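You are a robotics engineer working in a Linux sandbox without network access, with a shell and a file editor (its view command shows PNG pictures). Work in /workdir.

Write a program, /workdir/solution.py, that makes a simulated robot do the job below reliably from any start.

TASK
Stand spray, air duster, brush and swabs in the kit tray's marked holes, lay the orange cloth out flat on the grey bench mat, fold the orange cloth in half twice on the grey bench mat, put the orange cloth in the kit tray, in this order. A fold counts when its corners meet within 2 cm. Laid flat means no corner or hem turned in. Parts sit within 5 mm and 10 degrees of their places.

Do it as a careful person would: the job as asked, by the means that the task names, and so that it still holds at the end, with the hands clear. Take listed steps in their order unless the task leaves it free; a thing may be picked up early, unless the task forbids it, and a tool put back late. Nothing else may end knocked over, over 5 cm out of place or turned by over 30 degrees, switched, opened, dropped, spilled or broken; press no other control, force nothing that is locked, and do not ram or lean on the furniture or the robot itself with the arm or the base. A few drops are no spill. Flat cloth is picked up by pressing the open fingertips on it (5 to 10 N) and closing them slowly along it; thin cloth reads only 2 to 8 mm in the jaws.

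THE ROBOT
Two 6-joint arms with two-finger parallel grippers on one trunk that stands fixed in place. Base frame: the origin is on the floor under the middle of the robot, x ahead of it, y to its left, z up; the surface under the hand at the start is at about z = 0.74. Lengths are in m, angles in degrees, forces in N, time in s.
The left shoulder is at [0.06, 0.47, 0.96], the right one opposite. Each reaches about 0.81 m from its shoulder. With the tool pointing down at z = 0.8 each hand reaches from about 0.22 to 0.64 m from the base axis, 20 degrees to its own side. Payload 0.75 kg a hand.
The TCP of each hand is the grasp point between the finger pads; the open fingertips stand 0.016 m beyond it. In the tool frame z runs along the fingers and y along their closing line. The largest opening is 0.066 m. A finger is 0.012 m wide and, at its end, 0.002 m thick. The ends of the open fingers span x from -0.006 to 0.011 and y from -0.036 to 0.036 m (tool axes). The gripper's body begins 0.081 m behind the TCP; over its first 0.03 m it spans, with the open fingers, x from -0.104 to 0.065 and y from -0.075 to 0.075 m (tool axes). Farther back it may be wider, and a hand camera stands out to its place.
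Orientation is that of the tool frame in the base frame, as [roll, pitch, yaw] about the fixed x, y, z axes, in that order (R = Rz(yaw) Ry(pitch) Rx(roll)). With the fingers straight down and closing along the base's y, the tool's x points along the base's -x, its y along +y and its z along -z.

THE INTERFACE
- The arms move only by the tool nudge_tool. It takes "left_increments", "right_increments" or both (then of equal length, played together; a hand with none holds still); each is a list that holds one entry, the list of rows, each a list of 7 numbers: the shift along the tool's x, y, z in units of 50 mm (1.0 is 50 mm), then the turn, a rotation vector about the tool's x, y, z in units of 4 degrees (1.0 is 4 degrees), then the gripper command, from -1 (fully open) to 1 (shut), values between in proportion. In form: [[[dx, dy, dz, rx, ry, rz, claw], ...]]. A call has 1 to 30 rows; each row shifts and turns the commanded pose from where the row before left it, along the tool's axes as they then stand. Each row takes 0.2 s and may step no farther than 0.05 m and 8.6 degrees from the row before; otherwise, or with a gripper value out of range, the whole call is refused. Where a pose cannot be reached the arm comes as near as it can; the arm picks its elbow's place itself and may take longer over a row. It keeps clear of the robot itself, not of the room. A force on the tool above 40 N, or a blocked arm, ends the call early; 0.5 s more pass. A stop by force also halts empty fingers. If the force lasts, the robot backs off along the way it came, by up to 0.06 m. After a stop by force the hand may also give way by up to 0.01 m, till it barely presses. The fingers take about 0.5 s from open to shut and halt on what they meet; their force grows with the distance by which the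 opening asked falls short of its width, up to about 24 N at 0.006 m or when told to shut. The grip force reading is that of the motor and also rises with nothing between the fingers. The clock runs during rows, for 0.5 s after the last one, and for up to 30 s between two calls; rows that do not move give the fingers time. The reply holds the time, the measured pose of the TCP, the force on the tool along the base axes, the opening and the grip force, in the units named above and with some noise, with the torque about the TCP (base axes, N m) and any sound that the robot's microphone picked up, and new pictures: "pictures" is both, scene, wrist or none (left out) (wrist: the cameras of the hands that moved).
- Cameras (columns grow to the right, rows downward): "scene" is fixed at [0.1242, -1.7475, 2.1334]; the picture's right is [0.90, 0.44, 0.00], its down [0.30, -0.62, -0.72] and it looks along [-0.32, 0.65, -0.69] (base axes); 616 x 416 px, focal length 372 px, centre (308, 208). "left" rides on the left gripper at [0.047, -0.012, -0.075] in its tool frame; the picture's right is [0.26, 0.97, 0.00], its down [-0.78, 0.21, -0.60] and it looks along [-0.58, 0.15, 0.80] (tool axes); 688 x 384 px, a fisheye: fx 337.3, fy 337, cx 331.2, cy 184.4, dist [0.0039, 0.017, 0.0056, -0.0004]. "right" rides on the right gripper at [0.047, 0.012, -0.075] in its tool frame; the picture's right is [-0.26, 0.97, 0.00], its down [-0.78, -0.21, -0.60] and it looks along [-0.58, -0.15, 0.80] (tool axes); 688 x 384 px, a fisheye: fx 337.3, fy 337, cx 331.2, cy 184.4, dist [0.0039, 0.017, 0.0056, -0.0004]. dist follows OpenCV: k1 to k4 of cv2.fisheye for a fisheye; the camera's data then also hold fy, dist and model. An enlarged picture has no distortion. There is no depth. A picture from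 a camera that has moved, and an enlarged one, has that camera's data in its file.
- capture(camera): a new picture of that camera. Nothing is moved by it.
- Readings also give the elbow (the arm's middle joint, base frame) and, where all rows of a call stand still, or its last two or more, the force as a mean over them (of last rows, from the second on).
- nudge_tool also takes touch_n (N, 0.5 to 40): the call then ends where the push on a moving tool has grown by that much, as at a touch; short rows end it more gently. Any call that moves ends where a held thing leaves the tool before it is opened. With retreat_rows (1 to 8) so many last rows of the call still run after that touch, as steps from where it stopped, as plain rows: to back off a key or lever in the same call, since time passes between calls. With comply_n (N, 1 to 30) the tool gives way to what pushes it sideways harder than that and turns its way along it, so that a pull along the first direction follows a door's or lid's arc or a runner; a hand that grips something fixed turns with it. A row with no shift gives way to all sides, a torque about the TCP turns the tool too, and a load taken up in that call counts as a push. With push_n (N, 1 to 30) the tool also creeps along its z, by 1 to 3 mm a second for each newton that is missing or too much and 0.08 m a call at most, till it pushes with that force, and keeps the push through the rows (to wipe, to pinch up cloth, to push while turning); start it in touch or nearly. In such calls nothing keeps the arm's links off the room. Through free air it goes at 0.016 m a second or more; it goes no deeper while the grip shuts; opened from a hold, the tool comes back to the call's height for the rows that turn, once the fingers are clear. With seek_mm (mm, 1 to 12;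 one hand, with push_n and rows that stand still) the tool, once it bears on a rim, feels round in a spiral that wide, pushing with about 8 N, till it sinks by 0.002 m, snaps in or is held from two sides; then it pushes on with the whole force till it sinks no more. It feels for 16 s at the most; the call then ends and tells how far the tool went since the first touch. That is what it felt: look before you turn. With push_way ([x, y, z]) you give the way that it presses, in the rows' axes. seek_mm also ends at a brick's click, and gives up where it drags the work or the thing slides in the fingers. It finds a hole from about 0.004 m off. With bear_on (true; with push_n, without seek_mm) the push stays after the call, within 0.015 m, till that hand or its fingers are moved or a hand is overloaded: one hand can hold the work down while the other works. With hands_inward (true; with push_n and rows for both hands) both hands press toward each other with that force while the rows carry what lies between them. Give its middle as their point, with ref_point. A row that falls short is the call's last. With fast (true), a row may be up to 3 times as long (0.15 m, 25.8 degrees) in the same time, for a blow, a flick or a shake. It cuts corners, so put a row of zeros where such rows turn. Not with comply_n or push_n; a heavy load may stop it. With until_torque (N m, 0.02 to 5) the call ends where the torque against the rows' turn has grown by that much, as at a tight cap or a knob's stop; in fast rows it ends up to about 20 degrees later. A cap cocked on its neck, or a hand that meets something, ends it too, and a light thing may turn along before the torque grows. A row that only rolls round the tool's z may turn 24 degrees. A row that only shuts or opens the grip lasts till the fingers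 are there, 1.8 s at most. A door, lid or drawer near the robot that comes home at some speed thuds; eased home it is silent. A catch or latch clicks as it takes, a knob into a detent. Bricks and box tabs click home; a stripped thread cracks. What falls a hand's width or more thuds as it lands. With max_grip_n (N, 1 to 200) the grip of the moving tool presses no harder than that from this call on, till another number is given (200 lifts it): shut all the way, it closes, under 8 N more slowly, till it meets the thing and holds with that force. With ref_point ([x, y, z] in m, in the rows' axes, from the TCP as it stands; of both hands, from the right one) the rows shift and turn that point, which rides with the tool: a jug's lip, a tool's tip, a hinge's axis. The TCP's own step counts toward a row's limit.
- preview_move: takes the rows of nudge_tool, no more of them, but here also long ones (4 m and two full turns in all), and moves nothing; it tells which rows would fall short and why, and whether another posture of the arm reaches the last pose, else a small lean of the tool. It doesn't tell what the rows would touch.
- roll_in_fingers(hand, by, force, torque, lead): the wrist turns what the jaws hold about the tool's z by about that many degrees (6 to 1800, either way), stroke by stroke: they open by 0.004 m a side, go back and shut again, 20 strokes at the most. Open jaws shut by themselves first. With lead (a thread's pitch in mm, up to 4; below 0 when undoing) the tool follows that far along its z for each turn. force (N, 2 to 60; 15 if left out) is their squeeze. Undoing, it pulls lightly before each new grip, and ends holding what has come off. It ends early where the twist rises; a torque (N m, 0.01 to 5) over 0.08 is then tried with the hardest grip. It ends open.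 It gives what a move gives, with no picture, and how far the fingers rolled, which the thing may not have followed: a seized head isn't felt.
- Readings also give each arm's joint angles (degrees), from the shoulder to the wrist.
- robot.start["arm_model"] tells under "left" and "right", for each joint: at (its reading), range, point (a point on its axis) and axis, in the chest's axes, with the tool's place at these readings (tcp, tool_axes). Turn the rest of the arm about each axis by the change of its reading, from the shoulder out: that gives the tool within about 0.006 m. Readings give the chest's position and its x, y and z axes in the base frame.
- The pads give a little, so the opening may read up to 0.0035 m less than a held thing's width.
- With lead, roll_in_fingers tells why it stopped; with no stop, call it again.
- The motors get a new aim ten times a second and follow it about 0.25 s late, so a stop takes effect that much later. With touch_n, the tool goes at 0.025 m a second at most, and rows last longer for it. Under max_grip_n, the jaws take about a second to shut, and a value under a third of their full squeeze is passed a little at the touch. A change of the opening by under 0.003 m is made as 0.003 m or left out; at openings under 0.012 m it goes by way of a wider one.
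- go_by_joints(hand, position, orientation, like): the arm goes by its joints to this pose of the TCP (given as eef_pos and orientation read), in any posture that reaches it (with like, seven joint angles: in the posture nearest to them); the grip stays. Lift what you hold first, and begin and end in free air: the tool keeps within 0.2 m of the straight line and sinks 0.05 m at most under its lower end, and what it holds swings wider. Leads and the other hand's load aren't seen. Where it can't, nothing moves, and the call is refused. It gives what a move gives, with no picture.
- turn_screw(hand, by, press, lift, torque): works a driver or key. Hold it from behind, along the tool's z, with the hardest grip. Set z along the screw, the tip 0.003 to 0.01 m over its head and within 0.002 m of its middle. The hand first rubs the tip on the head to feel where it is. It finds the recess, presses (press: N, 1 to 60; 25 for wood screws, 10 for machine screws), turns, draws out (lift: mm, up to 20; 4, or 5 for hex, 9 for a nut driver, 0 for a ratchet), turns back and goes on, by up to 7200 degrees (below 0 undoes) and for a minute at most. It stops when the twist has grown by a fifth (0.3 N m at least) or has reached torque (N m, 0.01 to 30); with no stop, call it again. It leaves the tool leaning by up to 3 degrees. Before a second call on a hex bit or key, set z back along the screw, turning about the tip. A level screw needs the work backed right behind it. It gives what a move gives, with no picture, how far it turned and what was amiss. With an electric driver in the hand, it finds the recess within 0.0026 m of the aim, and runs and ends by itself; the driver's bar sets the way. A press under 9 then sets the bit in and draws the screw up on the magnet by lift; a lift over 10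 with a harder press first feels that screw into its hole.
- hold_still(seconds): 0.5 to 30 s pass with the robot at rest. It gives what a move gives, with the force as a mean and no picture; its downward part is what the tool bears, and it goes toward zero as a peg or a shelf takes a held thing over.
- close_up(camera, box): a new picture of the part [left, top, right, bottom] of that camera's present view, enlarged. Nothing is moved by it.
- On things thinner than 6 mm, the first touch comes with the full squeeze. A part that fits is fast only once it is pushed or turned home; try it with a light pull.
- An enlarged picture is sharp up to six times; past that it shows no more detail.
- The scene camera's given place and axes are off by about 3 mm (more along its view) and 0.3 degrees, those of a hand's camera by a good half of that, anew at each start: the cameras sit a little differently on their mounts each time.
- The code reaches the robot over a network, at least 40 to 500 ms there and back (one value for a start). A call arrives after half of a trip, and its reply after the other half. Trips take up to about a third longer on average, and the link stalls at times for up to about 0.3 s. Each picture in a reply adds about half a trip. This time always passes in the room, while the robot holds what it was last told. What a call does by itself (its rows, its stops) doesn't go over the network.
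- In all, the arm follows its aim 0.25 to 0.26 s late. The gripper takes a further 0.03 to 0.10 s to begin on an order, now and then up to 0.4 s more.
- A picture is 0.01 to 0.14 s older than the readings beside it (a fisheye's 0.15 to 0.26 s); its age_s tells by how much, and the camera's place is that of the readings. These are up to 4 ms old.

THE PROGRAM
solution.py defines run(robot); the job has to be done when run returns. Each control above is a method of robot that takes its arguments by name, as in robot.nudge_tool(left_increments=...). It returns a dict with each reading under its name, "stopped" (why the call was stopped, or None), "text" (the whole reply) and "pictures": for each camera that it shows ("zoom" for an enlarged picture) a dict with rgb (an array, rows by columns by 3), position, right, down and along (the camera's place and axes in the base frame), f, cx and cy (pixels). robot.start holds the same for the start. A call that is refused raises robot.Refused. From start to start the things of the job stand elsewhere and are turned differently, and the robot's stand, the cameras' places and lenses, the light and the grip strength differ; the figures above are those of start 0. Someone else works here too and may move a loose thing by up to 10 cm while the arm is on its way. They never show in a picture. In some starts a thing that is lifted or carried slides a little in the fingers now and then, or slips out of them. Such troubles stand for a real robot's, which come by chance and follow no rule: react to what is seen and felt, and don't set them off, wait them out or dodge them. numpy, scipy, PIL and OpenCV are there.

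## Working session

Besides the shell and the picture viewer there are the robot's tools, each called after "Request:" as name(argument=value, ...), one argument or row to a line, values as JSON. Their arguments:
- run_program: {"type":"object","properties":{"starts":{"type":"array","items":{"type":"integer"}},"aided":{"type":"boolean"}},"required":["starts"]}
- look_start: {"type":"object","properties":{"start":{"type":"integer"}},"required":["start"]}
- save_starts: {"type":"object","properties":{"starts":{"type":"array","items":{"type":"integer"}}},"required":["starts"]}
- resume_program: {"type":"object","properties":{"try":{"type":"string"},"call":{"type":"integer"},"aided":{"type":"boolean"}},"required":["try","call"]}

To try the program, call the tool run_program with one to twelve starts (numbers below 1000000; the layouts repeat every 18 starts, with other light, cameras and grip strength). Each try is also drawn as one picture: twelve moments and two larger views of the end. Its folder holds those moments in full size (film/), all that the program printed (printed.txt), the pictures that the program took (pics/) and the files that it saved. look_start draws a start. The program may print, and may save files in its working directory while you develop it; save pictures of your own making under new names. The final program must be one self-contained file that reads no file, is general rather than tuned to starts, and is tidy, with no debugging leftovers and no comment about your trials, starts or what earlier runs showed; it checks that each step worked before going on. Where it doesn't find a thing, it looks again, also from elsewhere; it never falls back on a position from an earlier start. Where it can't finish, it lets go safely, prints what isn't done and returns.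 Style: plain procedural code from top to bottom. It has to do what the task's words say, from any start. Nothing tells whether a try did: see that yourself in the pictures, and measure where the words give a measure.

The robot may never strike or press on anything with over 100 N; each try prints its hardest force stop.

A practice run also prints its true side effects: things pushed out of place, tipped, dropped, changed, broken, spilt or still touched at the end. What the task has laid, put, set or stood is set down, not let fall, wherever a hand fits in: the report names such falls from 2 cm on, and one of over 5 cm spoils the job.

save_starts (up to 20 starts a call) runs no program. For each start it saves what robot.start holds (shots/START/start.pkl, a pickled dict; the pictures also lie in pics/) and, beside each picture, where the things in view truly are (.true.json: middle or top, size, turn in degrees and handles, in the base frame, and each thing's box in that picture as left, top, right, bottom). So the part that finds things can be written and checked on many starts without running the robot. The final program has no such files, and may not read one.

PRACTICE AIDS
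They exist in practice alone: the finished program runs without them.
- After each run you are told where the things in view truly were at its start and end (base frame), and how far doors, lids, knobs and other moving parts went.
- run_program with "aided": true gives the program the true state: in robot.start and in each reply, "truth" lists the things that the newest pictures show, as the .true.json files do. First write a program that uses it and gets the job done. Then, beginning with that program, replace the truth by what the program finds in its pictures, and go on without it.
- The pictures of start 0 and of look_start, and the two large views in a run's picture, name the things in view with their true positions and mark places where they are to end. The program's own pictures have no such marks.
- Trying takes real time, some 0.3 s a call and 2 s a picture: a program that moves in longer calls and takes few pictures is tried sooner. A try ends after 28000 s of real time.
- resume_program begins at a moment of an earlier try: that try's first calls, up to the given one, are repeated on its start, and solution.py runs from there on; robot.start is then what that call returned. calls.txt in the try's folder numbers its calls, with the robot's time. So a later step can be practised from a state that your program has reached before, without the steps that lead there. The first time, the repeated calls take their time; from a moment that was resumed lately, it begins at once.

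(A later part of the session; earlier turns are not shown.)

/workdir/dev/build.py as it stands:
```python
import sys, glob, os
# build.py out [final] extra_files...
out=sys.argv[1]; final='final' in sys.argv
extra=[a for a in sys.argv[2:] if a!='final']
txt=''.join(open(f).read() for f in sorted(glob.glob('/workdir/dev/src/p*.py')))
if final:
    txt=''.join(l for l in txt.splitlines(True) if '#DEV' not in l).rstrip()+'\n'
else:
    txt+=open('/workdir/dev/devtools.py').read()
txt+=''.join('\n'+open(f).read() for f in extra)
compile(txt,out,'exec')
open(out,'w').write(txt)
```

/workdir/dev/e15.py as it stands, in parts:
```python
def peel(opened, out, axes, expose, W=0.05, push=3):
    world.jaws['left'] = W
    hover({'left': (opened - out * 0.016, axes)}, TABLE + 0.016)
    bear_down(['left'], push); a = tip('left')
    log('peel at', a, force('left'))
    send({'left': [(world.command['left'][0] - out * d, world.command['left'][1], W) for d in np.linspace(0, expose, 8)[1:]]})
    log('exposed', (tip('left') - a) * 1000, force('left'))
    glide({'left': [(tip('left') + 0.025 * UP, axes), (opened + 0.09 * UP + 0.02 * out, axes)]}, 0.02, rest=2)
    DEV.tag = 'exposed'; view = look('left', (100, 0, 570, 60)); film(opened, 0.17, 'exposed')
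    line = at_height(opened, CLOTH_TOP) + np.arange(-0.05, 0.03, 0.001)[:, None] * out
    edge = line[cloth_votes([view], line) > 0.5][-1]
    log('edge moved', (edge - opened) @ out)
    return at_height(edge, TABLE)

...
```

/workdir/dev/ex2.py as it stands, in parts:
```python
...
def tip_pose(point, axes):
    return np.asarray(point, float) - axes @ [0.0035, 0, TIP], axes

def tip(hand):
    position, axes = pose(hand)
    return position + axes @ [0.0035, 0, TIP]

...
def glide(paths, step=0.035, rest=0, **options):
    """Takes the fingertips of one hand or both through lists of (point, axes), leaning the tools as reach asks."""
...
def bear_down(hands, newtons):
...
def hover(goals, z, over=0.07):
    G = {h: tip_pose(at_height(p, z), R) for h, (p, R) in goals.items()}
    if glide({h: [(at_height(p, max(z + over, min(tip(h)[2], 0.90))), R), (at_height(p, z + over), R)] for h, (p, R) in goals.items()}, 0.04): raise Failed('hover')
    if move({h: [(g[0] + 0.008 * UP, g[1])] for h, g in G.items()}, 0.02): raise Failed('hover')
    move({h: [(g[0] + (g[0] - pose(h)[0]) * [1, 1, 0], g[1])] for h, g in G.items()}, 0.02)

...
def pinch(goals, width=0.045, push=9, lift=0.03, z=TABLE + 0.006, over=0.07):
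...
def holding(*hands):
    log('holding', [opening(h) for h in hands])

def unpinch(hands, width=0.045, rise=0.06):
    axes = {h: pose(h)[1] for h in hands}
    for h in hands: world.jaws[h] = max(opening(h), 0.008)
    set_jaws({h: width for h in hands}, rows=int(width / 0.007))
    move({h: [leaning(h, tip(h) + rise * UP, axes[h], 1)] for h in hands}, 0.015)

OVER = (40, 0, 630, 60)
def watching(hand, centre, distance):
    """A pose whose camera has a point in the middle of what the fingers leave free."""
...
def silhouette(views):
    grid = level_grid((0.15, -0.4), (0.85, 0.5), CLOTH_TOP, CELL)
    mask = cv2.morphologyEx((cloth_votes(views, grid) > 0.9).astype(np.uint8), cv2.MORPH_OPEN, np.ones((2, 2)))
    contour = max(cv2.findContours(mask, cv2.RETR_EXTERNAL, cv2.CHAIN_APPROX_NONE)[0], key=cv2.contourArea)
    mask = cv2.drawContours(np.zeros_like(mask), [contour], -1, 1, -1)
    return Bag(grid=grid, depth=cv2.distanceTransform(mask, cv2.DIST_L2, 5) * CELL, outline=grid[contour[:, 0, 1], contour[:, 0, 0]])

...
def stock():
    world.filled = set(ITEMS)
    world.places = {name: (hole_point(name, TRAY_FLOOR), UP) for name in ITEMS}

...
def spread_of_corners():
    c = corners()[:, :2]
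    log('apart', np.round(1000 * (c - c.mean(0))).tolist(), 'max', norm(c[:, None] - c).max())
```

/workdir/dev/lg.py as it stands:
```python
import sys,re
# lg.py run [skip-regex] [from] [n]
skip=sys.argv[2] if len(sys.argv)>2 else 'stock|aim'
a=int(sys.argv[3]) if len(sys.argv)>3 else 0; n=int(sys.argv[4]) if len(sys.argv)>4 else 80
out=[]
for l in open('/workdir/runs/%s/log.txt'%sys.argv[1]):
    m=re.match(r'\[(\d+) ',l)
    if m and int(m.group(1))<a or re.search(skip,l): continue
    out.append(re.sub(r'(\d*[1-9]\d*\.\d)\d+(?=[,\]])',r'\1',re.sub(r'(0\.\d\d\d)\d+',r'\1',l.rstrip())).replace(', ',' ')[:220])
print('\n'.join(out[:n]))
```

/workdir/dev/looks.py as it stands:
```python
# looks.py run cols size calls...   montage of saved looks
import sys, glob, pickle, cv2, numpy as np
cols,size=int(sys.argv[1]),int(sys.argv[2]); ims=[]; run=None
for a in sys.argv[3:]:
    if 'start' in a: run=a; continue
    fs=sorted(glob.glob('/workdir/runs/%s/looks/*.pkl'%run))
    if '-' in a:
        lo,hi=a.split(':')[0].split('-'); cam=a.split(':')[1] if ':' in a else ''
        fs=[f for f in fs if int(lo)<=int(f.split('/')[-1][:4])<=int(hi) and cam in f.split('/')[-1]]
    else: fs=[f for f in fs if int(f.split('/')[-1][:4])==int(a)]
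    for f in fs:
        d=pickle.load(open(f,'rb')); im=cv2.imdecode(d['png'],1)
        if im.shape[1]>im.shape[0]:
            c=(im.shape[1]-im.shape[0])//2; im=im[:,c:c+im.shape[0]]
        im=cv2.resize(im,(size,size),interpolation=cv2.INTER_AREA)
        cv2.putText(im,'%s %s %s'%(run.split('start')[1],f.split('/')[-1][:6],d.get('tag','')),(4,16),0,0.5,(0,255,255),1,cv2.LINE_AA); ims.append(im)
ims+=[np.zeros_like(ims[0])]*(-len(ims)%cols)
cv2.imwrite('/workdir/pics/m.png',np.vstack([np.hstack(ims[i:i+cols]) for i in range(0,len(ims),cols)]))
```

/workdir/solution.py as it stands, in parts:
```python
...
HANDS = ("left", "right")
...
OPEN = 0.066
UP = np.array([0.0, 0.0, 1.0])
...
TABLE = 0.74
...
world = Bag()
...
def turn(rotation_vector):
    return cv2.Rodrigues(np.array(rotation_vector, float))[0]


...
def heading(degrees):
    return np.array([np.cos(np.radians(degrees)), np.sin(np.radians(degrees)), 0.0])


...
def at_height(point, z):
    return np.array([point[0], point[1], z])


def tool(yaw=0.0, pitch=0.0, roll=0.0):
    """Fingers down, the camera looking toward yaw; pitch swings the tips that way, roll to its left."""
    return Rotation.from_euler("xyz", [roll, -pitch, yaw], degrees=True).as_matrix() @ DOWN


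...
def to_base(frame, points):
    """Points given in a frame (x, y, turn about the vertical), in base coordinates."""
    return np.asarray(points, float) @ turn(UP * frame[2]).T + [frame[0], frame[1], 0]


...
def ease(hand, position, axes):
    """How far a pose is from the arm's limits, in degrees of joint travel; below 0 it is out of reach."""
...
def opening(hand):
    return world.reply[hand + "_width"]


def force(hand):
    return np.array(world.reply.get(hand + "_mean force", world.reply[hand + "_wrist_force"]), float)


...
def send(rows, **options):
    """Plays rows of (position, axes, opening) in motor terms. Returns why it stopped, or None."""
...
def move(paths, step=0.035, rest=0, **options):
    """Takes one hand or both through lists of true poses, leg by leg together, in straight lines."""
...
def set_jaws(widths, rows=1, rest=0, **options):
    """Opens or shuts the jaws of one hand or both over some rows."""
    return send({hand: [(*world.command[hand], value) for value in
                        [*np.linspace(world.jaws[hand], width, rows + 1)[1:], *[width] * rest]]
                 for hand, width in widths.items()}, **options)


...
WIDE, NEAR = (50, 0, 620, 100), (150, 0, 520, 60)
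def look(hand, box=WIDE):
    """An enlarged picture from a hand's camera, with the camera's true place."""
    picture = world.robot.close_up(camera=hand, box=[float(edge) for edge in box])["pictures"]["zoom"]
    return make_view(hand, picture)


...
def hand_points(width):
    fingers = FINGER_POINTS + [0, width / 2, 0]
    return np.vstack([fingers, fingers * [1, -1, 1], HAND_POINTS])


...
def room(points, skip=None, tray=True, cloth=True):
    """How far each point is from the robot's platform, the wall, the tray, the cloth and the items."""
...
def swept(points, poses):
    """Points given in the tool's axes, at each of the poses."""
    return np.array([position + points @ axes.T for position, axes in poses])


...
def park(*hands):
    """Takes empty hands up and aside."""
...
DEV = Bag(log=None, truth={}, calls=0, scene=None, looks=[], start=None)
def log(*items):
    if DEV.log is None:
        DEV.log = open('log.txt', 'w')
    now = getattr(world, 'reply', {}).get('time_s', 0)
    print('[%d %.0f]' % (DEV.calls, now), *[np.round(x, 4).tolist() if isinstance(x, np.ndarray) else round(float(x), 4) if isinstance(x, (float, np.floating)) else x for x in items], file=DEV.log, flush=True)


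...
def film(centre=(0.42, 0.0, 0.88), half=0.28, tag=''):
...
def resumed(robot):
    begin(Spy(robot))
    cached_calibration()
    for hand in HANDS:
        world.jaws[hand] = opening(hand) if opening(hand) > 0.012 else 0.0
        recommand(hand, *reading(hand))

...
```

View /workdir/pics/m.png

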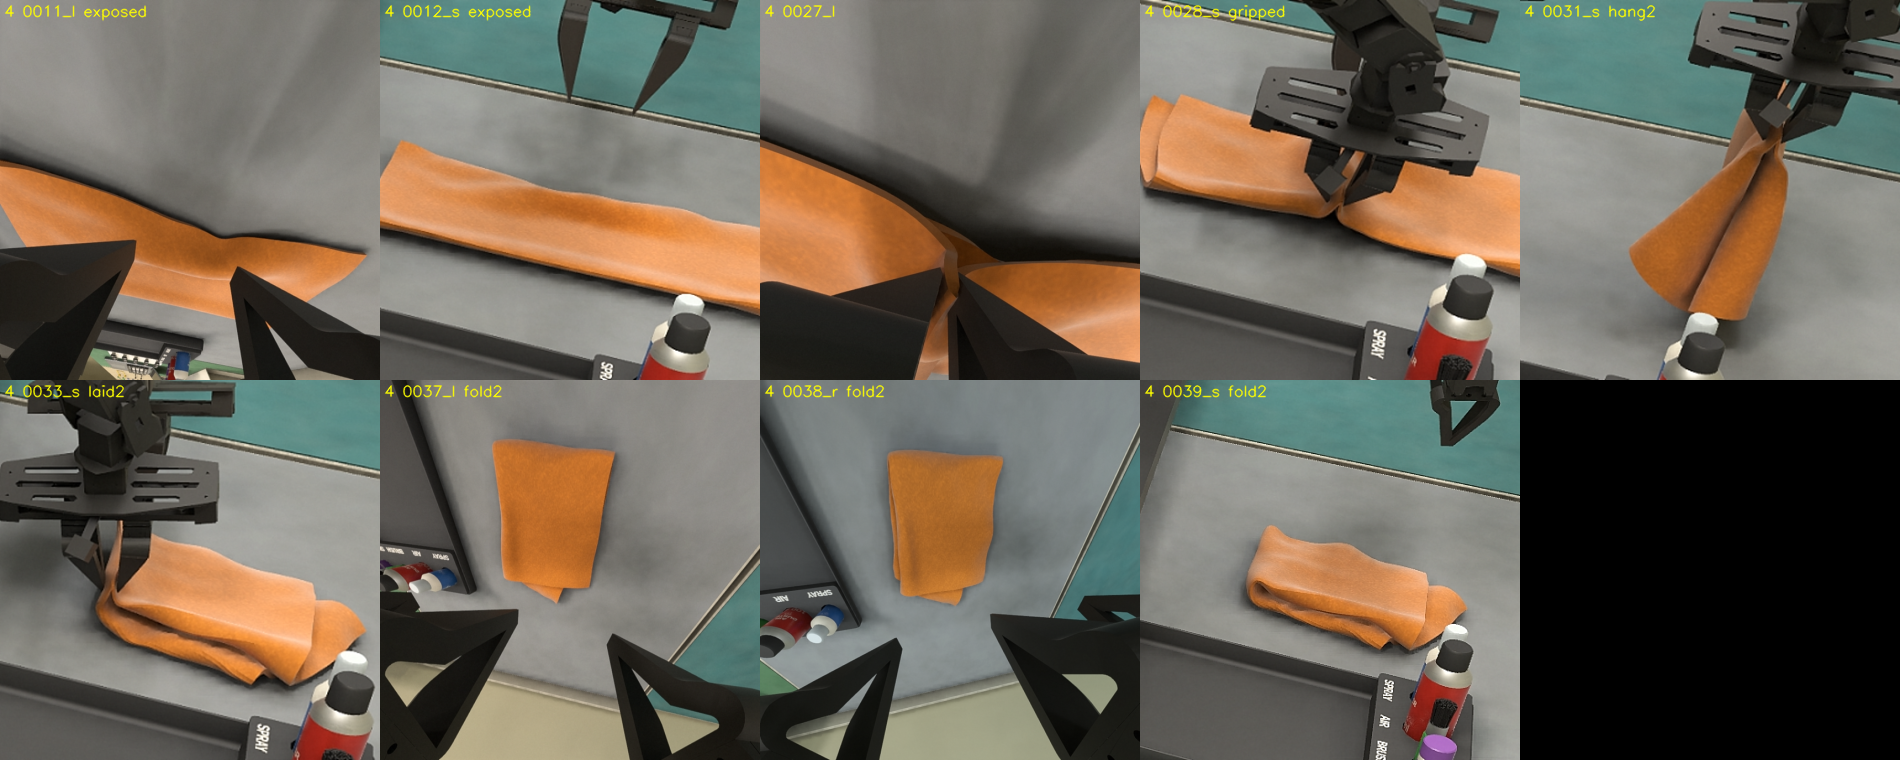

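```bash
cd /workdir
python3 - <<'EOF'
s=open('/workdir/dev/e15.py').read()
a=s.index('def peel'); b=s.index("    DEV.tag = 'exposed'")
s=s[:a]+'''def peel(opened, out, axes, expose, W=0.04, push=7):
    pinch({'left': (opened - out * 0.016, axes)}, W, push, lift=0.02, z=TABLE + 0.012)
    a = tip('left')
    move({'left': [tip_pose(a - out * expose, axes), tip_pose(at_height(a - out * (expose + 0.01), TABLE + 0.018), axes)]}, 0.012)
    film(opened, 0.17, 'peeled')
    world.jaws['left'] = 0.008
    set_jaws({'left': 0.03}, rows=4)
    glide({'left': [(tip('left') + 0.04 * UP, axes), (opened + 0.10 * UP + 0.02 * out, axes)]}, 0.02, rest=2)
    set_jaws({'left': OPEN}, rows=2)
'''+s[b:]
open('/workdir/dev/e15.py','w').write(s)
EOF
python3 dev/build.py solution.py dev/ex2.py dev/e15.py
```

```text
(no output)
```

Request:
resume_program(
  try="033_start4",
  call=305,
  aided=true,
)

```text
start 4: the program ran to its end; ended at 494 s after 42 calls; force stops 0; side effects: none; picture: runs/035_start4/film.png
truly, at the start (base frame, m): screen spray bottle middle [0.259, 0.098, 0.795], turned 136.0 degrees; air duster can middle [0.602, 0.207, 0.802], turned -110.0 degrees; keyboard brush middle [0.29, 0.163, 0.788], turned -58.0 degrees; swab tube middle [0.378, 0.142, 0.783], turned -144.0 degrees; orange cloth middle [0.449, -0.031, 0.759], its own corners [[0.348, 0.009, 0.767], [0.433, -0.053, 0.743], [0.527, -0.183, 0.748], [0.535, 0.1, 0.745]], 38% lying open; grey bench mat top [0.484, -0.048, 0.74], turned -90.0 degrees; kit tray top [0.315, -0.29, 0.744], turned -90.0 degrees; kit tray middle [0.355, -0.29, 0.757], turned -90.0 degrees
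truly, at the end (base frame, m): screen spray bottle middle [0.473, -0.211, 0.799], turned 98.0 degrees; air duster can middle [0.471, -0.267, 0.806], turned -105.0 degrees; keyboard brush middle [0.471, -0.323, 0.792], turned -67.0 degrees; swab tube middle [0.471, -0.371, 0.787], turned -132.0 degrees; orange cloth middle [0.372, 0.017, 0.754], its own corners [[0.434, 0.085, 0.743], [0.446, 0.089, 0.743], [0.452, 0.091, 0.751], [0.447, 0.095, 0.757]], 25% lying open; grey bench mat top [0.484, -0.048, 0.74], turned -90.0 degrees; kit tray top [0.315, -0.29, 0.744], turned -90.0 degrees; kit tray middle [0.355, -0.29, 0.757], turned -90.0 degrees
```

```bash
cd /workdir && python3 dev/lg.py 035_start4 xxx 0 40; python3 dev/looks.py 5 380 035_start4 6-200
```

```text
[4 427] strip [0.403 -0.016 0.74] [0.405 0.142 0.74] 0.159
[9 442] pinch left 0.04 [-3.9 1.6 8.6 np.float64(7.1)] [0.7 1.3 8.4 4.5 0.005] lifted 0.004
[11 444] peeled cloth [[0.272 0.152 0.75] [0.248 0.129 0.751] [0.564 0.119 0.744] [0.526 0.152 0.743]] 0.48 0.772
[16 455] exposed cloth [[0.271 0.152 0.751] [0.248 0.129 0.751] [0.565 0.119 0.744] [0.528 0.152 0.743]] 0.49 0.773
[16 455] edge moved -0.005
[16 455] gap 0.040 [np.float64(17.383828531084042) np.float64(19.174288701572095)]
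[23 464] STOP stopped in row 5 (right hand): the held thing left the tool; the commanded pose is now the measured one
[28 471] pinch left 0.05 [-1.4 1.1 5.7 np.float64(9.3)] [2.2 -0.5 5.5 10.7 0.005] lifted 0.005
[28 471] pinch right 0.05 [-0.3 -2.7 5.2 np.float64(7.3)] [2.7 -1.8 5.3 6.9 0.007] lifted 0.007
[30 471] gripped cloth [[0.282 0.149 0.753] [0.266 0.133 0.75] [0.545 0.128 0.744] [0.517 0.15 0.743]] 0.46 0.79
[33 476] hang2 cloth [[0.474 0.078 0.781] [0.483 0.078 0.776] [0.509 0.086 0.773] [0.518 0.092 0.792]] 0.11 0.937
[35 479] laid2 cloth [[0.437 0.082 0.743] [0.449 0.086 0.743] [0.454 0.088 0.751] [0.45 0.091 0.757]] 0.24 0.784
[41 493] fold2 cloth [[0.437 0.082 0.743] [0.449 0.086 0.743] [0.455 0.088 0.751] [0.45 0.092 0.757]] 0.25 0.783
[41 493] apart [[-11.0 -5.0] [1.0 -1.0] [7.0 1.0] [2.0 5.0]] max 0.019
```

View /workdir/pics/m.png

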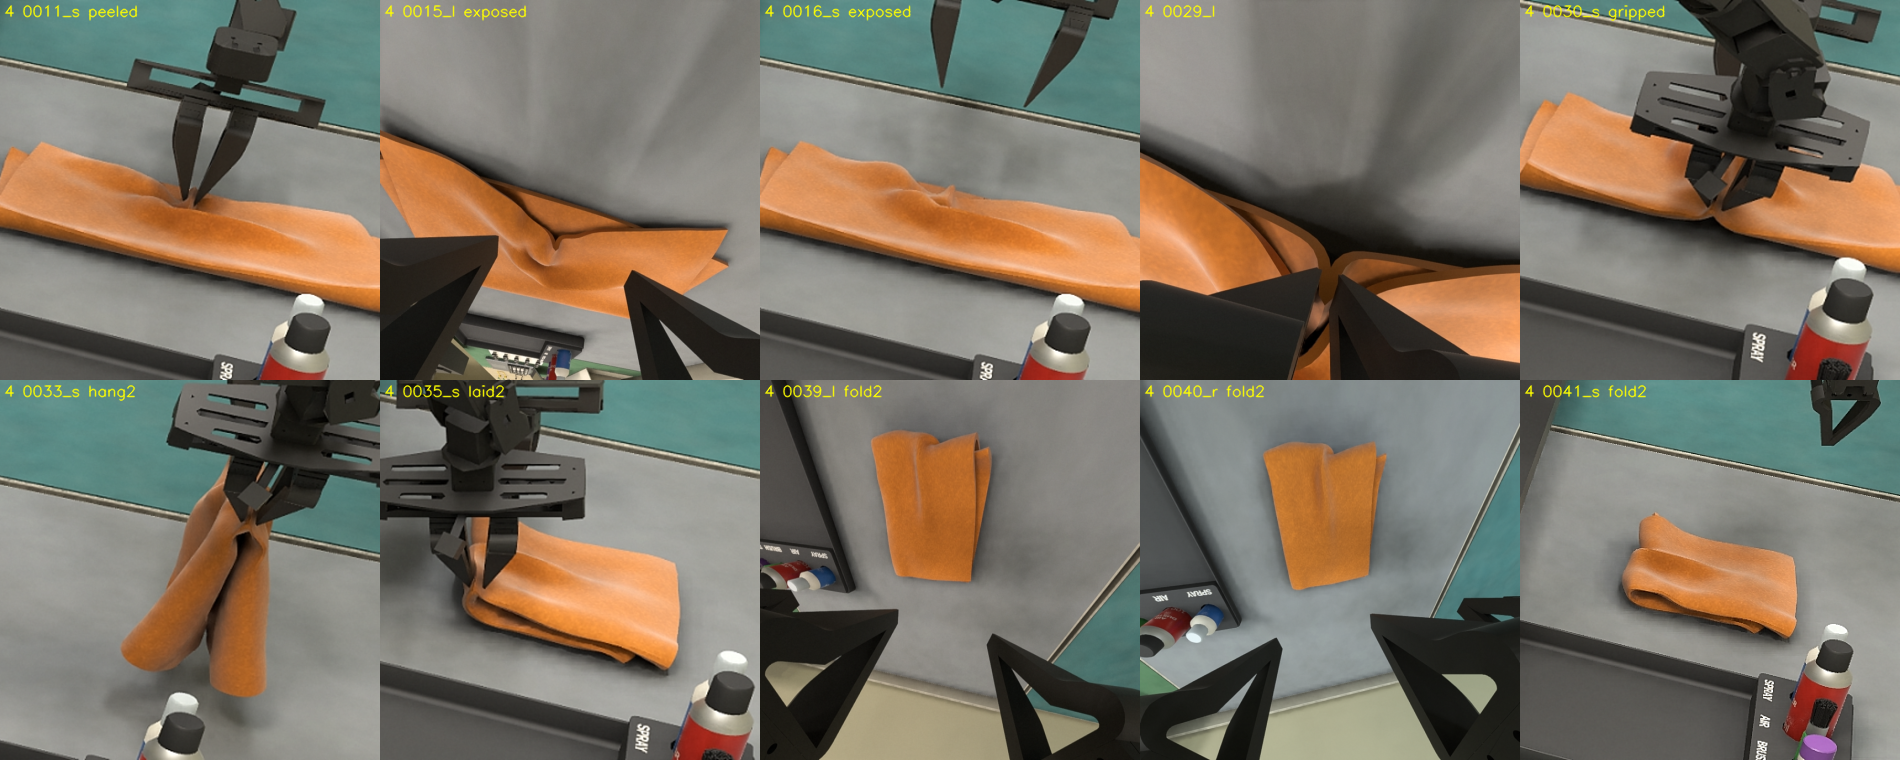

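```bash
cd /workdir
grep -n "def sweep" -A28 dev/ex.py; tail -5 runs/035_start4/calls.txt
```

```text
91:def sweep(hand, edge, outward, yaw, pitch, depth, gap=0.006, push=8, tilt=4, step=0.005, share=0.5):
92-    """Across-hem grip: the inner fingertip pins the cloth, the outer one sweeps the edge to it."""
93-    W = depth + gap
94-    left = heading(yaw + 90) @ outward
95-    R = tool(yaw, pitch, -tilt * np.sign(left))
96-    p = at_height(edge + outward * (gap - W / 2), TABLE)
97-    world.jaws[hand] = W
98-    hover({hand: (p, R)}, TABLE + 0.016)
99-    bear_down([hand], push)
100-    log(hand, 'tip', (tip(hand) - p) * 1000, force(hand))
101-    DEV.tag = 'down'; look(hand, NEAR)
102-    for k in range(4):
103-        w = opening(hand); position, axes = world.command[hand]
104-        widths = [*np.arange(w - step, 0.011, -step), 0.0]
105-        if not send({hand: [(position - outward * share * (w - max(x, 0.008)), axes, x) for x in widths]}): break
106-        bear_down([hand], push)
107-    log(hand, 'shut', (tip(hand) - p) * 1000, force(hand), opening(hand))
108-    DEV.tag = 'closed'; look(hand, NEAR); DEV.tag = ''
109-    return R
343 487.6 s nudge_tool
344 493.1 s nudge_tool
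345 493.2 s close_up
346 493.4 s close_up
347 493.7 s close_up
```

```bash
cd /workdir && cat > dev/e16.py <<'EOF'
def sweep(hand, edge, outward, axes, depth, gap=0.006, push=7, step=0.005, share=0.3):
    W = depth + gap
    p = at_height(edge + outward * (gap - W / 2), TABLE)
    world.jaws[hand] = W
    hover({hand: (p, axes)}, TABLE + 0.025)
    bear_down([hand], push)
    log(hand, 'tip', (tip(hand) - p) * 1000, force(hand))
    DEV.tag = 'down'; look(hand, NEAR)
    for k in range(4):
        w = opening(hand); position, R = world.command[hand]
        widths = [*np.arange(w - step, 0.015, -step), 0.0]
        if not send({hand: [(position - outward * share * (w - max(x, 0.012)), R, x) for x in widths]}): break
        bear_down([hand], push)
    log(hand, 'shut', (tip(hand) - p) * 1000, force(hand), opening(hand))
    DEV.tag = 'closed'; look(hand, NEAR); DEV.tag = ''

def steps():
    stock()
    shape = silhouette([look(h, OVER) for h in HANDS])
    out = heading(225)
    corner = at_height(shape.outline[np.argmax(shape.outline @ out)], TABLE)
    log('corner', corner)
    park('left')
    hand = 'right'
    sweep(hand, corner - out * 0.004, out, tool(-45, 0, 8), 0.048)
    film((0.37, 0.0, 0.78), 0.15, 'gripped')
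    p = tip(hand)
    glide({hand: [(p - out * 0.02 + 0.05 * UP, tool(-45)), (at_height(p - out * 0.09, 0.90), tool(-45)), (at_height(p - out * 0.11, 1.0), tool(-45))]}, 0.025, rest=2)
    film((0.37, 0.0, 0.88), 0.17, 'hang'); holding(hand)
    spin = turn(UP * world.tray[2])
    way = [(-0.10, 0.07, 1.0, 0), (-0.115, 0.085, 0.955, 0), (-0.06, 0.03, 0.87, 6), (0.0, -0.035, 0.80, 12), (0.035, -0.07, 0.765, 12)]
    poses = [(to_base(world.tray, w[:3]), spin @ tool(45, w[3])) for w in way]
    log('room', [room(swept(hand_points(0.04), [tip_pose(*g)]), cloth=False).min() for g in poses], [ease(hand, *tip_pose(*g)) for g in poses])
    glide({hand: poses[:1]}, 0.03, rest=3)
    film((0.3, -0.25, 0.85), 0.17, 'over')
    glide({hand: poses[1:]}, 0.02)
    film((0.33, -0.29, 0.8), 0.15, 'laid')
    unpinch([hand], 0.04, 0.1)
    glide({hand: [watching(hand, to_base(world.tray, (-0.04, 0, TABLE)), 0.33)]}, 0.04, rest=2)
    look(hand, OVER); film((0.33, -0.29, 0.78), 0.15, 'end'); spread_of_corners()

def run(robot):
    resumed(robot)
    try:
        steps()
    except Failed as e:
        print('FAILED', e)
EOF
python3 dev/build.py solution.py dev/ex2.py dev/e16.py
```

```text
(no output)
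```

Request:
resume_program(
  try="035_start4",
  call=344,
  aided=true,
)

```text
start 4: the program ran to its end; ended at 534 s after 32 calls; force stops 0; side effects: none; picture: runs/036_start4/film.png
truly, at the start (base frame, m): screen spray bottle middle [0.259, 0.098, 0.795], turned 136.0 degrees; air duster can middle [0.602, 0.207, 0.802], turned -110.0 degrees; keyboard brush middle [0.29, 0.163, 0.788], turned -58.0 degrees; swab tube middle [0.378, 0.142, 0.783], turned -144.0 degrees; orange cloth middle [0.449, -0.031, 0.759], its own corners [[0.348, 0.009, 0.767], [0.433, -0.053, 0.743], [0.527, -0.183, 0.748], [0.535, 0.1, 0.745]], 38% lying open; grey bench mat top [0.484, -0.048, 0.74], turned -90.0 degrees; kit tray top [0.315, -0.29, 0.744], turned -90.0 degrees; kit tray middle [0.355, -0.29, 0.757], turned -90.0 degrees
truly, at the end (base frame, m): screen spray bottle middle [0.473, -0.211, 0.799], turned 98.0 degrees; air duster can middle [0.471, -0.267, 0.806], turned -105.0 degrees; keyboard brush middle [0.471, -0.323, 0.792], turned -67.0 degrees; swab tube middle [0.471, -0.371, 0.787], turned -132.0 degrees; orange cloth middle [0.33, -0.308, 0.756], its own corners [[0.24, -0.293, 0.747], [0.278, -0.238, 0.746], [0.272, -0.222, 0.755], [0.269, -0.229, 0.764]], 28% lying open; grey bench mat top [0.484, -0.048, 0.74], turned -90.0 degrees; kit tray top [0.315, -0.29, 0.744], turned -90.0 degrees; kit tray middle [0.355, -0.29, 0.757], turned -90.0 degrees; key cap middle [0.355, -0.527, 0.757], turned -90.0 degrees; key cap middle [0.315, -0.527, 0.757], turned -90.0 degrees; key cap middle [0.395, -0.527, 0.757], turned -90.0 degrees; key cap middle [0.275, -0.527, 0.757], turned 0.0 degrees; key cap middle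 [0.435, -0.527, 0.757], turned -90.0 degrees; key cap middle [0.355, -0.565, 0.757], turned 0.0 degrees; key cap middle [0.315, -0.565, 0.757], turned -90.0 degrees; key cap middle [0.395, -0.565, 0.757], turned -90.0 degrees
```

```bash
cd /workdir && python3 dev/lg.py 036_start4 xxx 0 40; python3 dev/looks.py 5 380 036_start4 6-200
```

```text
[4 495] corner [0.302 -0.062 0.74]
[16 509] right tip [-0.800 -0.688 5.5] [0.2 0.2 6.2]
[18 512] right shut [7.5 7.7 7.3] [-0.6 -1.9 10.8] 0.009
[20 512] gripped cloth [[0.436 0.081 0.743] [0.448 0.085 0.743] [0.452 0.086 0.75] [0.443 0.087 0.758]] 0.24 0.774
[22 516] hang cloth [[0.333 0.063 0.8] [0.393 0.04 0.792] [0.407 0.052 0.798] [0.413 0.075 0.809]] 0.13 0.998
[22 516] holding [0.008]
[22 516] room [np.float64(0.160) np.float64(0.113) np.float64(0.088) np.float64(0.024) np.float64(0.0)] [np.float64(37.55654311416564) np.float64(40.558) np.float64(32.99106557788556) np.float64(12.4078972009684) np.floa
[24 521] over cloth [[0.25 -0.301 0.821] [0.277 -0.241 0.812] [0.263 -0.227 0.815] [0.248 -0.223 0.824]] 0.14 1.02
[26 526] laid cloth [[0.242 -0.294 0.747] [0.28 -0.24 0.746] [0.274 -0.224 0.755] [0.271 -0.232 0.764]] 0.26 0.791
[31 534] end cloth [[0.242 -0.295 0.747] [0.28 -0.24 0.746] [0.274 -0.224 0.755] [0.271 -0.231 0.764]] 0.28 0.778
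[31 534] apart [[-25.0 -47.0] [13.0 7.0] [7.0 23.0] [4.0 16.0]] max 0.077
```

View /workdir/pics/m.png

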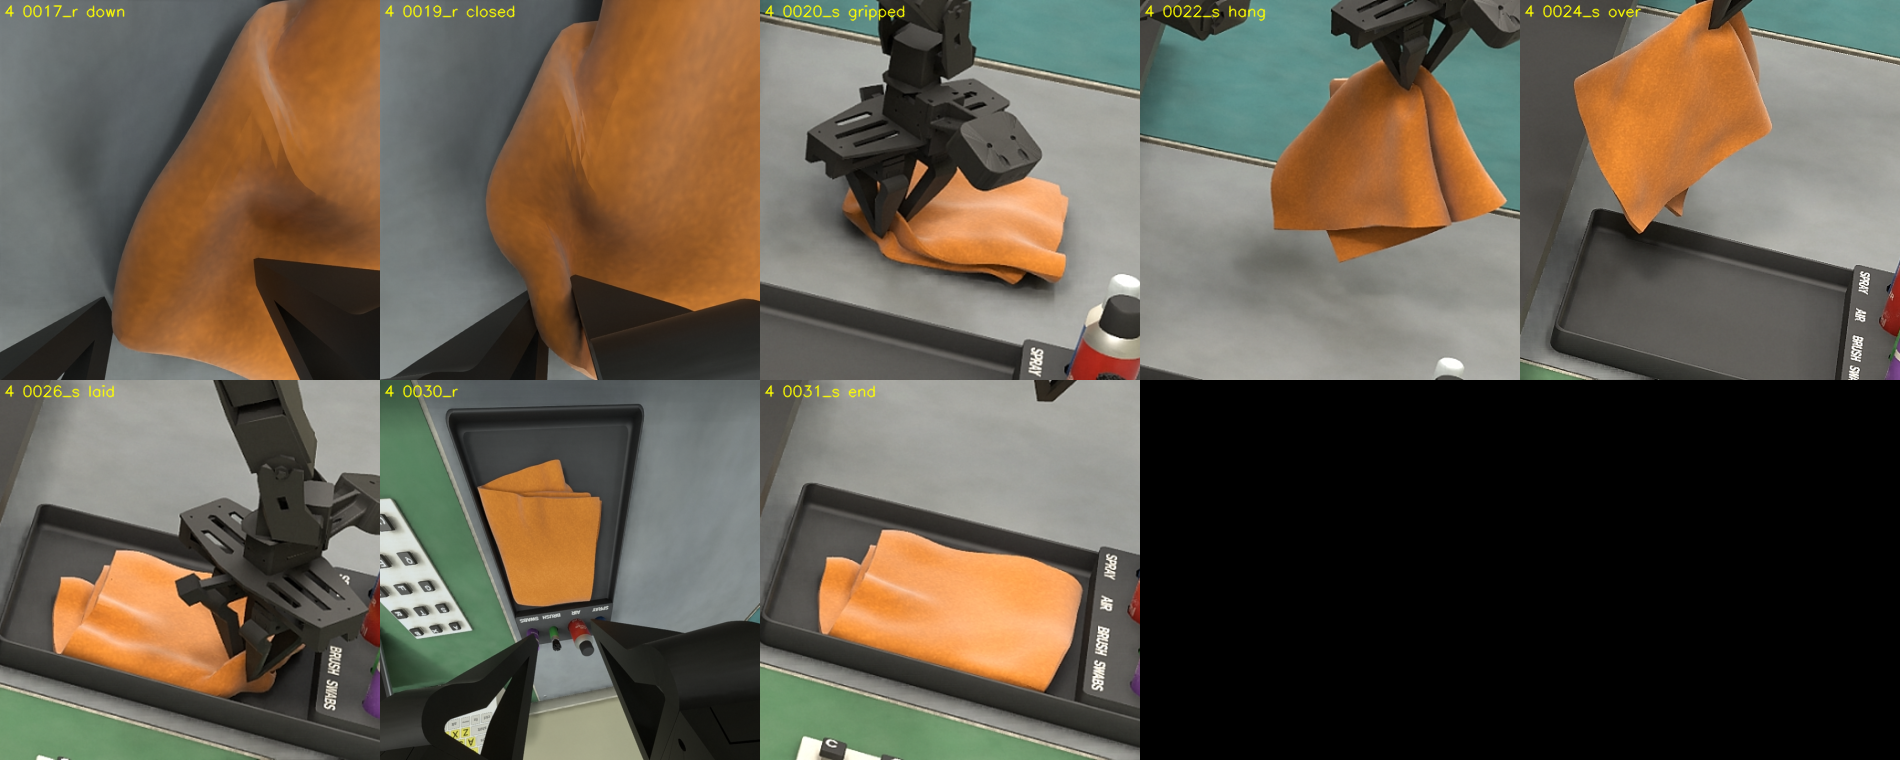

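```bash
cd /workdir
python3 - <<'EOF'
s=open('/workdir/dev/e16.py').read()
a=s.index('    glide({hand: [(p - out * 0.02'); b=s.index("    film((0.33, -0.29, 0.8), 0.15, 'laid')")
s=s[:a]+'''    spin = turn(UP * world.tray[2])
    way = [(-0.06, 0.21, 0.775, -40, 0), (-0.075, 0.16, 0.815, -28, 0), (-0.08, 0.10, 0.825, -15, 0), (-0.07, 0.03, 0.82, 0, 0), (-0.025, -0.04, 0.795, 18, 8), (0.025, -0.072, 0.765, 30, 14)]
    poses = [(to_base(world.tray, w[:3]), spin @ tool(*w[3:])) for w in way]
    log('room', np.array([room(swept(hand_points(0.04), [tip_pose(*g)]), cloth=False, tray=False).min() for g in poses]), np.array([ease(hand, *tip_pose(*g)) for g in poses]))
    for k in (0, 2, 3, 4):
        glide({hand: poses[k:k + 1 + (k in (0, 4))]}, 0.02)
        film((0.33, -0.2, 0.8), 0.17, 'drag')
'''+s[b:]
open('/workdir/dev/e17.py','w').write(s)
EOF
python3 dev/build.py solution.py dev/ex2.py dev/e17.py
```

```text
(no output)
```

Request:
resume_program(
  try="035_start4",
  call=344,
  aided=true,
)

```text
start 4: the program ran to its end; ended at 533 s after 35 calls; force stops 0; side effects: none; picture: runs/037_start4/film.png
truly, at the start (base frame, m): screen spray bottle middle [0.259, 0.098, 0.795], turned 136.0 degrees; air duster can middle [0.602, 0.207, 0.802], turned -110.0 degrees; keyboard brush middle [0.29, 0.163, 0.788], turned -58.0 degrees; swab tube middle [0.378, 0.142, 0.783], turned -144.0 degrees; orange cloth middle [0.449, -0.031, 0.759], its own corners [[0.348, 0.009, 0.767], [0.433, -0.053, 0.743], [0.527, -0.183, 0.748], [0.535, 0.1, 0.745]], 38% lying open; grey bench mat top [0.484, -0.048, 0.74], turned -90.0 degrees; kit tray top [0.315, -0.29, 0.744], turned -90.0 degrees; kit tray middle [0.355, -0.29, 0.757], turned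 -90.0 degrees
truly, at the end (base frame, m): screen spray bottle middle [0.473, -0.211, 0.799], turned 98.0 degrees; air duster can middle [0.471, -0.267, 0.806], turned -105.0 degrees; keyboard brush middle [0.471, -0.323, 0.792], turned -67.0 degrees; swab tube middle [0.471, -0.371, 0.787], turned -132.0 degrees; orange cloth middle [0.329, -0.303, 0.758], its own corners [[0.267, -0.219, 0.747], [0.277, -0.212, 0.749], [0.281, -0.21, 0.757], [0.274, -0.219, 0.764]], 25% lying open; grey bench mat top [0.484, -0.048, 0.74], turned -90.0 degrees; kit tray top [0.315, -0.29, 0.744], turned -90.0 degrees; kit tray middle [0.355, -0.29, 0.757], turned -90.0 degrees; key cap middle [0.355, -0.527, 0.757], turned -90.0 degrees; key cap middle [0.315, -0.527, 0.757], turned -90.0 degrees; key cap middle [0.395, -0.527, 0.757], turned -90.0 degrees; key cap middle [0.275, -0.527, 0.757], turned 0.0 degrees; key cap middle [0.435, -0.527, 0.757], turned -90.0 degrees; key cap middle [0.355, -0.565, 0.757], turned 0.0 degrees; key cap middle [0.315, -0.565, 0.757], turned -90.0 degrees; key cap middle [0.395, -0.565, 0.757], turned -90.0 degrees
```

```bash
cd /workdir && python3 dev/lg.py 037_start4 xxx 0 40; python3 dev/looks.py 4 400 037_start4 20-200
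```

```text
[4 495] corner [0.302 -0.062 0.74]
[16 509] right tip [-0.800 -0.688 5.5] [0.2 0.2 6.2]
[18 512] right shut [7.5 7.7 7.3] [-0.6 -1.9 10.8] 0.009
[20 512] gripped cloth [[0.436 0.081 0.743] [0.448 0.085 0.743] [0.452 0.086 0.75] [0.443 0.087 0.758]] 0.24 0.774
[20 512] room [0.047 0.055 0.062 0.070 0.067 0.044] [31.4 36.8 33.8 29.5 13.8 2.3]
[22 514] drag cloth [[0.342 0.006 0.743] [0.349 0.009 0.747] [0.351 0.01 0.753] [0.343 0.01 0.76]] 0.22 0.83
[24 516] drag cloth [[0.298 -0.048 0.743] [0.304 -0.043 0.747] [0.307 -0.042 0.753] [0.3 -0.043 0.759]] 0.21 0.842
[26 518] drag cloth [[0.269 -0.109 0.743] [0.275 -0.104 0.746] [0.278 -0.103 0.752] [0.271 -0.106 0.759]] 0.23 0.839
[28 520] drag cloth [[0.269 -0.221 0.747] [0.278 -0.215 0.749] [0.282 -0.213 0.757] [0.276 -0.222 0.763]] 0.24 0.791
[29 520] laid cloth [[0.269 -0.221 0.747] [0.278 -0.215 0.749] [0.283 -0.213 0.757] [0.276 -0.222 0.763]] 0.24 0.791
[34 532] end cloth [[0.269 -0.221 0.747] [0.279 -0.214 0.749] [0.283 -0.212 0.757] [0.276 -0.221 0.764]] 0.25 0.778
[34 532] apart [[-8.0 -4.0] [2.0 3.0] [6.0 5.0] [-1.0 -4.0]] max 0.016
```

View /workdir/pics/m.png

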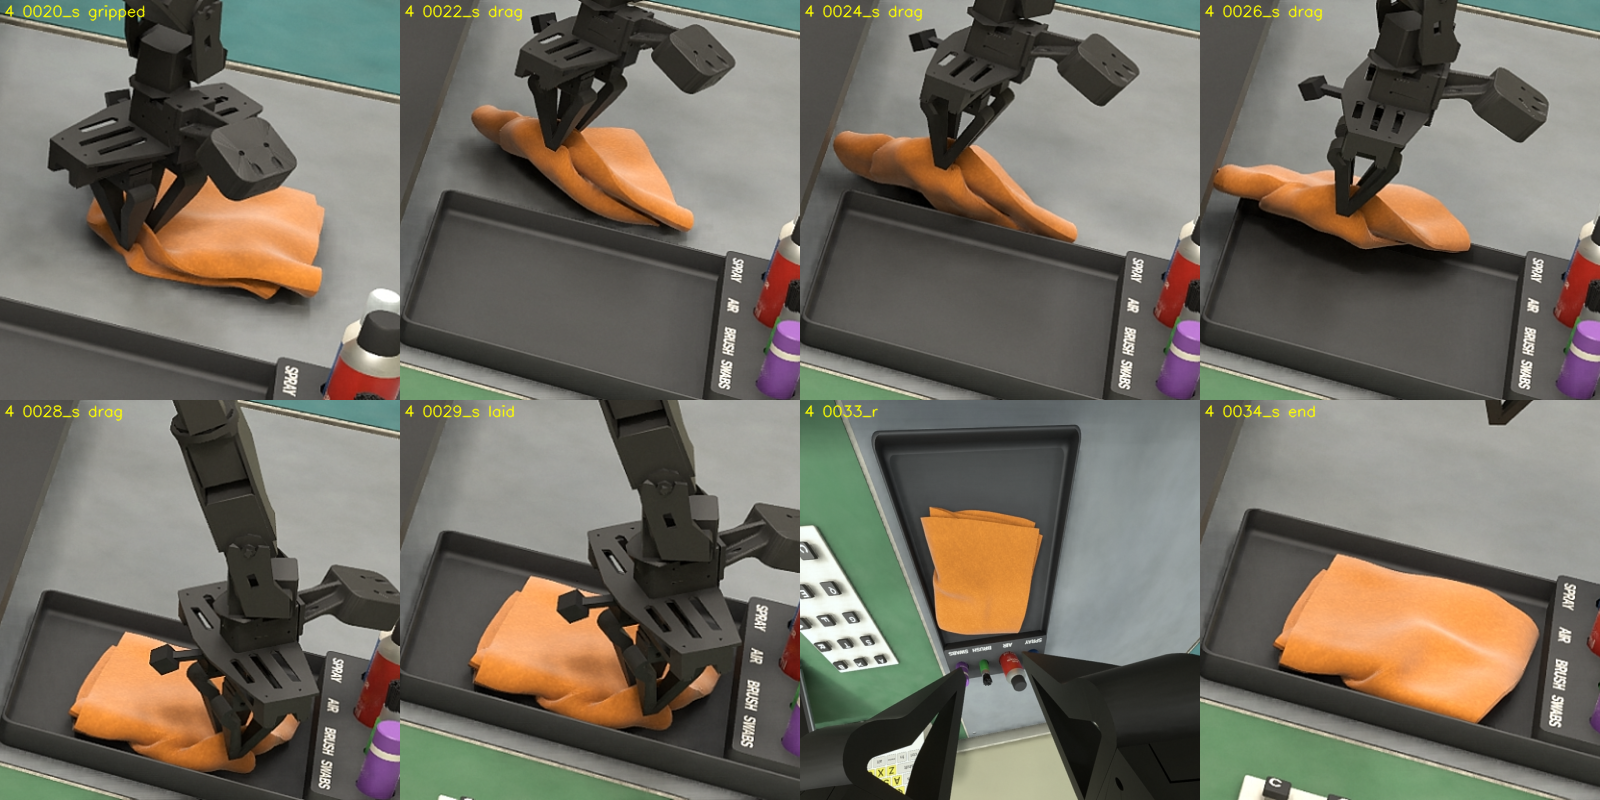

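```bash
cd /workdir
cat dev/off.py dev/src/p35_survey.py dev/e5.py dev/e13.py; ls dev/cache runs | head -150 | tr '\n' ' '
```

```text
import os, sys, glob, pickle
os.system('cd /workdir && python3 dev/build.py dev/lib.py')
sys.path.insert(0, '/workdir/dev')
from lib import *
import lib
from mont import mont
DEV.offline = True
def raw(f):
    d = pickle.load(open(f, 'rb')); d['picture']['rgb'] = cv2.imdecode(d['png'], 1)[..., ::-1].copy(); return d
def load_view(f, state=None):
    d = raw(f)
    st = d['state']
    if state is not None: st = dict(st, error=state[0], mat=state[1], tray=state[2])
    if st.get('cast') is None: st.pop('cast', 0)
    for k, v in st.items(): setattr(world, k, v)
    world.reply = d['reply']; DEV.truth = d['truth']
    v = make_view(d['camera'], d['picture']); v.name = os.path.basename(f)[:-4]; v.raw = d['picture']['rgb']; v.tag = d['tag']
    return v
def hand_looks(run):
    return [f for f in sorted(glob.glob('/workdir/runs/%s/looks/*.pkl' % run)) if 'scene' not in f]
def survey_views(run):
    st = pickle.load(open('/workdir/runs/%s/cal.pkl' % run, 'rb'))
    V = [load_view(f, st) for f in hand_looks(run)[:14]]
    world.cast = {hand: np.median([mat_colour(view) for view in V if view.hand == hand], 0) for hand in HANDS}
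    return V
def bgr(v): return np.ascontiguousarray(v.raw[..., ::-1])
def dots(im, v, P, col=(0, 0, 255), r=1):
    for u in project(v, np.asarray(P).reshape(-1, 3)):
        if abs(u).max() < 5000: cv2.circle(im, (int(round(u[0] * 16)), int(round(u[1] * 16))), int(r * 16), col, -1, cv2.LINE_AA, 4)
TRUE = {'spray': 'screen spray bottle', 'air duster': 'air duster can', 'brush': 'keyboard brush', 'swabs': 'swab tube'}
# Poses of the left hand for the first look round (x, y, z, yaw, pitch, roll); the right one mirrors them.
SURVEY = [(0.33, 0.14, 1.06, 0, 15, 0), (0.31, 0.15, 0.98, -38, 0, -15), (0.36, 0.30, 1.05, -45, 20, 10),
          (0.50, 0.29, 0.98, -10, 10, -20), (0.45, 0.22, 1.02, 40, 22, 10), (0.34, 0.28, 0.97, 35, -10, -10),
          (0.42, 0.20, 0.96, 5, -10, 16)]
SECOND_SURVEY = [(0.53, 0.24, 1.05, 15, 28, -10), (0.36, 0.36, 1.06, 25, 10, 15), (0.30, 0.22, 1.06, -20, -15, 0),
                 (0.42, 0.15, 1.0, -55, 10, -8)]


def mirrored(hand, x, y, z, yaw, pitch, roll):
    return np.array([x, y * SIDE[hand], z]), tool(yaw * SIDE[hand], pitch, roll * SIDE[hand])


def begin(robot):
    world.robot, world.reply = robot, robot.start
    world.error = {hand: np.zeros(17) for hand in HANDS}
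    world.command = {hand: reading(hand) for hand in HANDS}
    world.jaws = {hand: OPEN for hand in HANDS}
    world.mat = world.tray = None
    world.filled, world.places, world.held, world.heap = set(), {}, {}, []


def calibrate():
    """Looks round with both hands until the mat, the tray and the arms' errors are known."""
    views = []
    for poses in (SURVEY, SECOND_SURVEY):
        for place in poses:
            move({hand: [mirrored(hand, *place)] for hand in HANDS}, rest=1)
            views += [look(hand) for hand in HANDS]
        if fit_calibration(views):
            return views
        world.error = {hand: np.zeros(17) for hand in HANDS}
    raise Failed("the mat and the kit tray were not found")


def run(robot):
    begin(Spy(robot))
    views = cached_calibration()
    try:
        take_stock(views) if views else search_items()
        for name in ITEMS:
            stand_item(name)
        park(*HANDS)
    except Failed as e:
        print('FAILED', e)
def stock():
    world.filled = set(ITEMS)
    world.places = {name: (hole_point(name, TRAY_FLOOR), UP) for name in ITEMS}

def steps():
    stock(); yc = 0.03
    shape = silhouette(watch((0.45, 0.0), 'first'))
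    c = corners(); o = shape.outline
    a = o[np.argmin(norm(o - c[3]))]
    cand = o[abs(norm(o - a) - 0.19) < 0.003]; b = cand[np.argmax(cand[:, 0] - cand[:, 1])]
    yaws, half, outward = spread_round(shape, {'left': a, 'right': b}, yc)
    carry_both([(0.40, yc, 0.98, half - 0.015, 0), (0.30, yc, 1.05, half - 0.01, 0)], yaws)
    stretch(0.30, yc, 1.05, half - 0.01, yaws, half + 0.021)
    film((0.3, 0, 0.92), tag='hang')
    carry_both([(0.24, yc, 1.04, half, 0), (0.33, yc, 0.97, half, 0), (0.46, yc, 0.82, half, 0), (0.56, yc, 0.757, half, 0)], yaws)
    unpinch(HANDS)
    watch((0.42, yc), 'round1')

def run(robot):
    resumed(robot)
    try:
        steps()
    except Failed as e:
        print('FAILED', e)
dev/cache: 1.pkl 10.pkl 11.pkl 12.pkl 13.pkl 2.pkl 28.pkl 3.pkl 31.pkl 4.pkl 46.pkl 49.pkl 5.pkl 64.pkl 67.pkl 7.pkl 8.pkl 9.pkl  runs: 002_start8 003_start0 004_start0 004_start15 004_start6 005_start10 006_start1 006_start10 006_start11 006_start12 006_start13 006_start2 006_start3 006_start4 006_start5 006_start7 006_start8 006_start9 007_start10 007_start3 008_start10 008_start28 008_start46 008_start64 009_start13 010_start1 010_start2 010_start3 010_start4 011_start1 011_start2 011_start3 011_start4 012_start1 012_start2 012_start3 012_start4 013_start1 013_start2 013_start4 013_start9 014_start1 014_start2 014_start3 014_start4 014_start5 014_start7 014_start8 014_start9 015_start10 015_start28 015_start46 015_start64 016_start28 017_start64 018_start13 018_start31 018_start49 018_start67 019_start13 020_start13 021_start13 022_start13 023_start13 024_start13 025_start13 026_start4 027_start4 028_start4 029_start4 030_start4 031_start4 032_start4 033_start4 034_start4 035_start4 036_start4 037_start4 
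```

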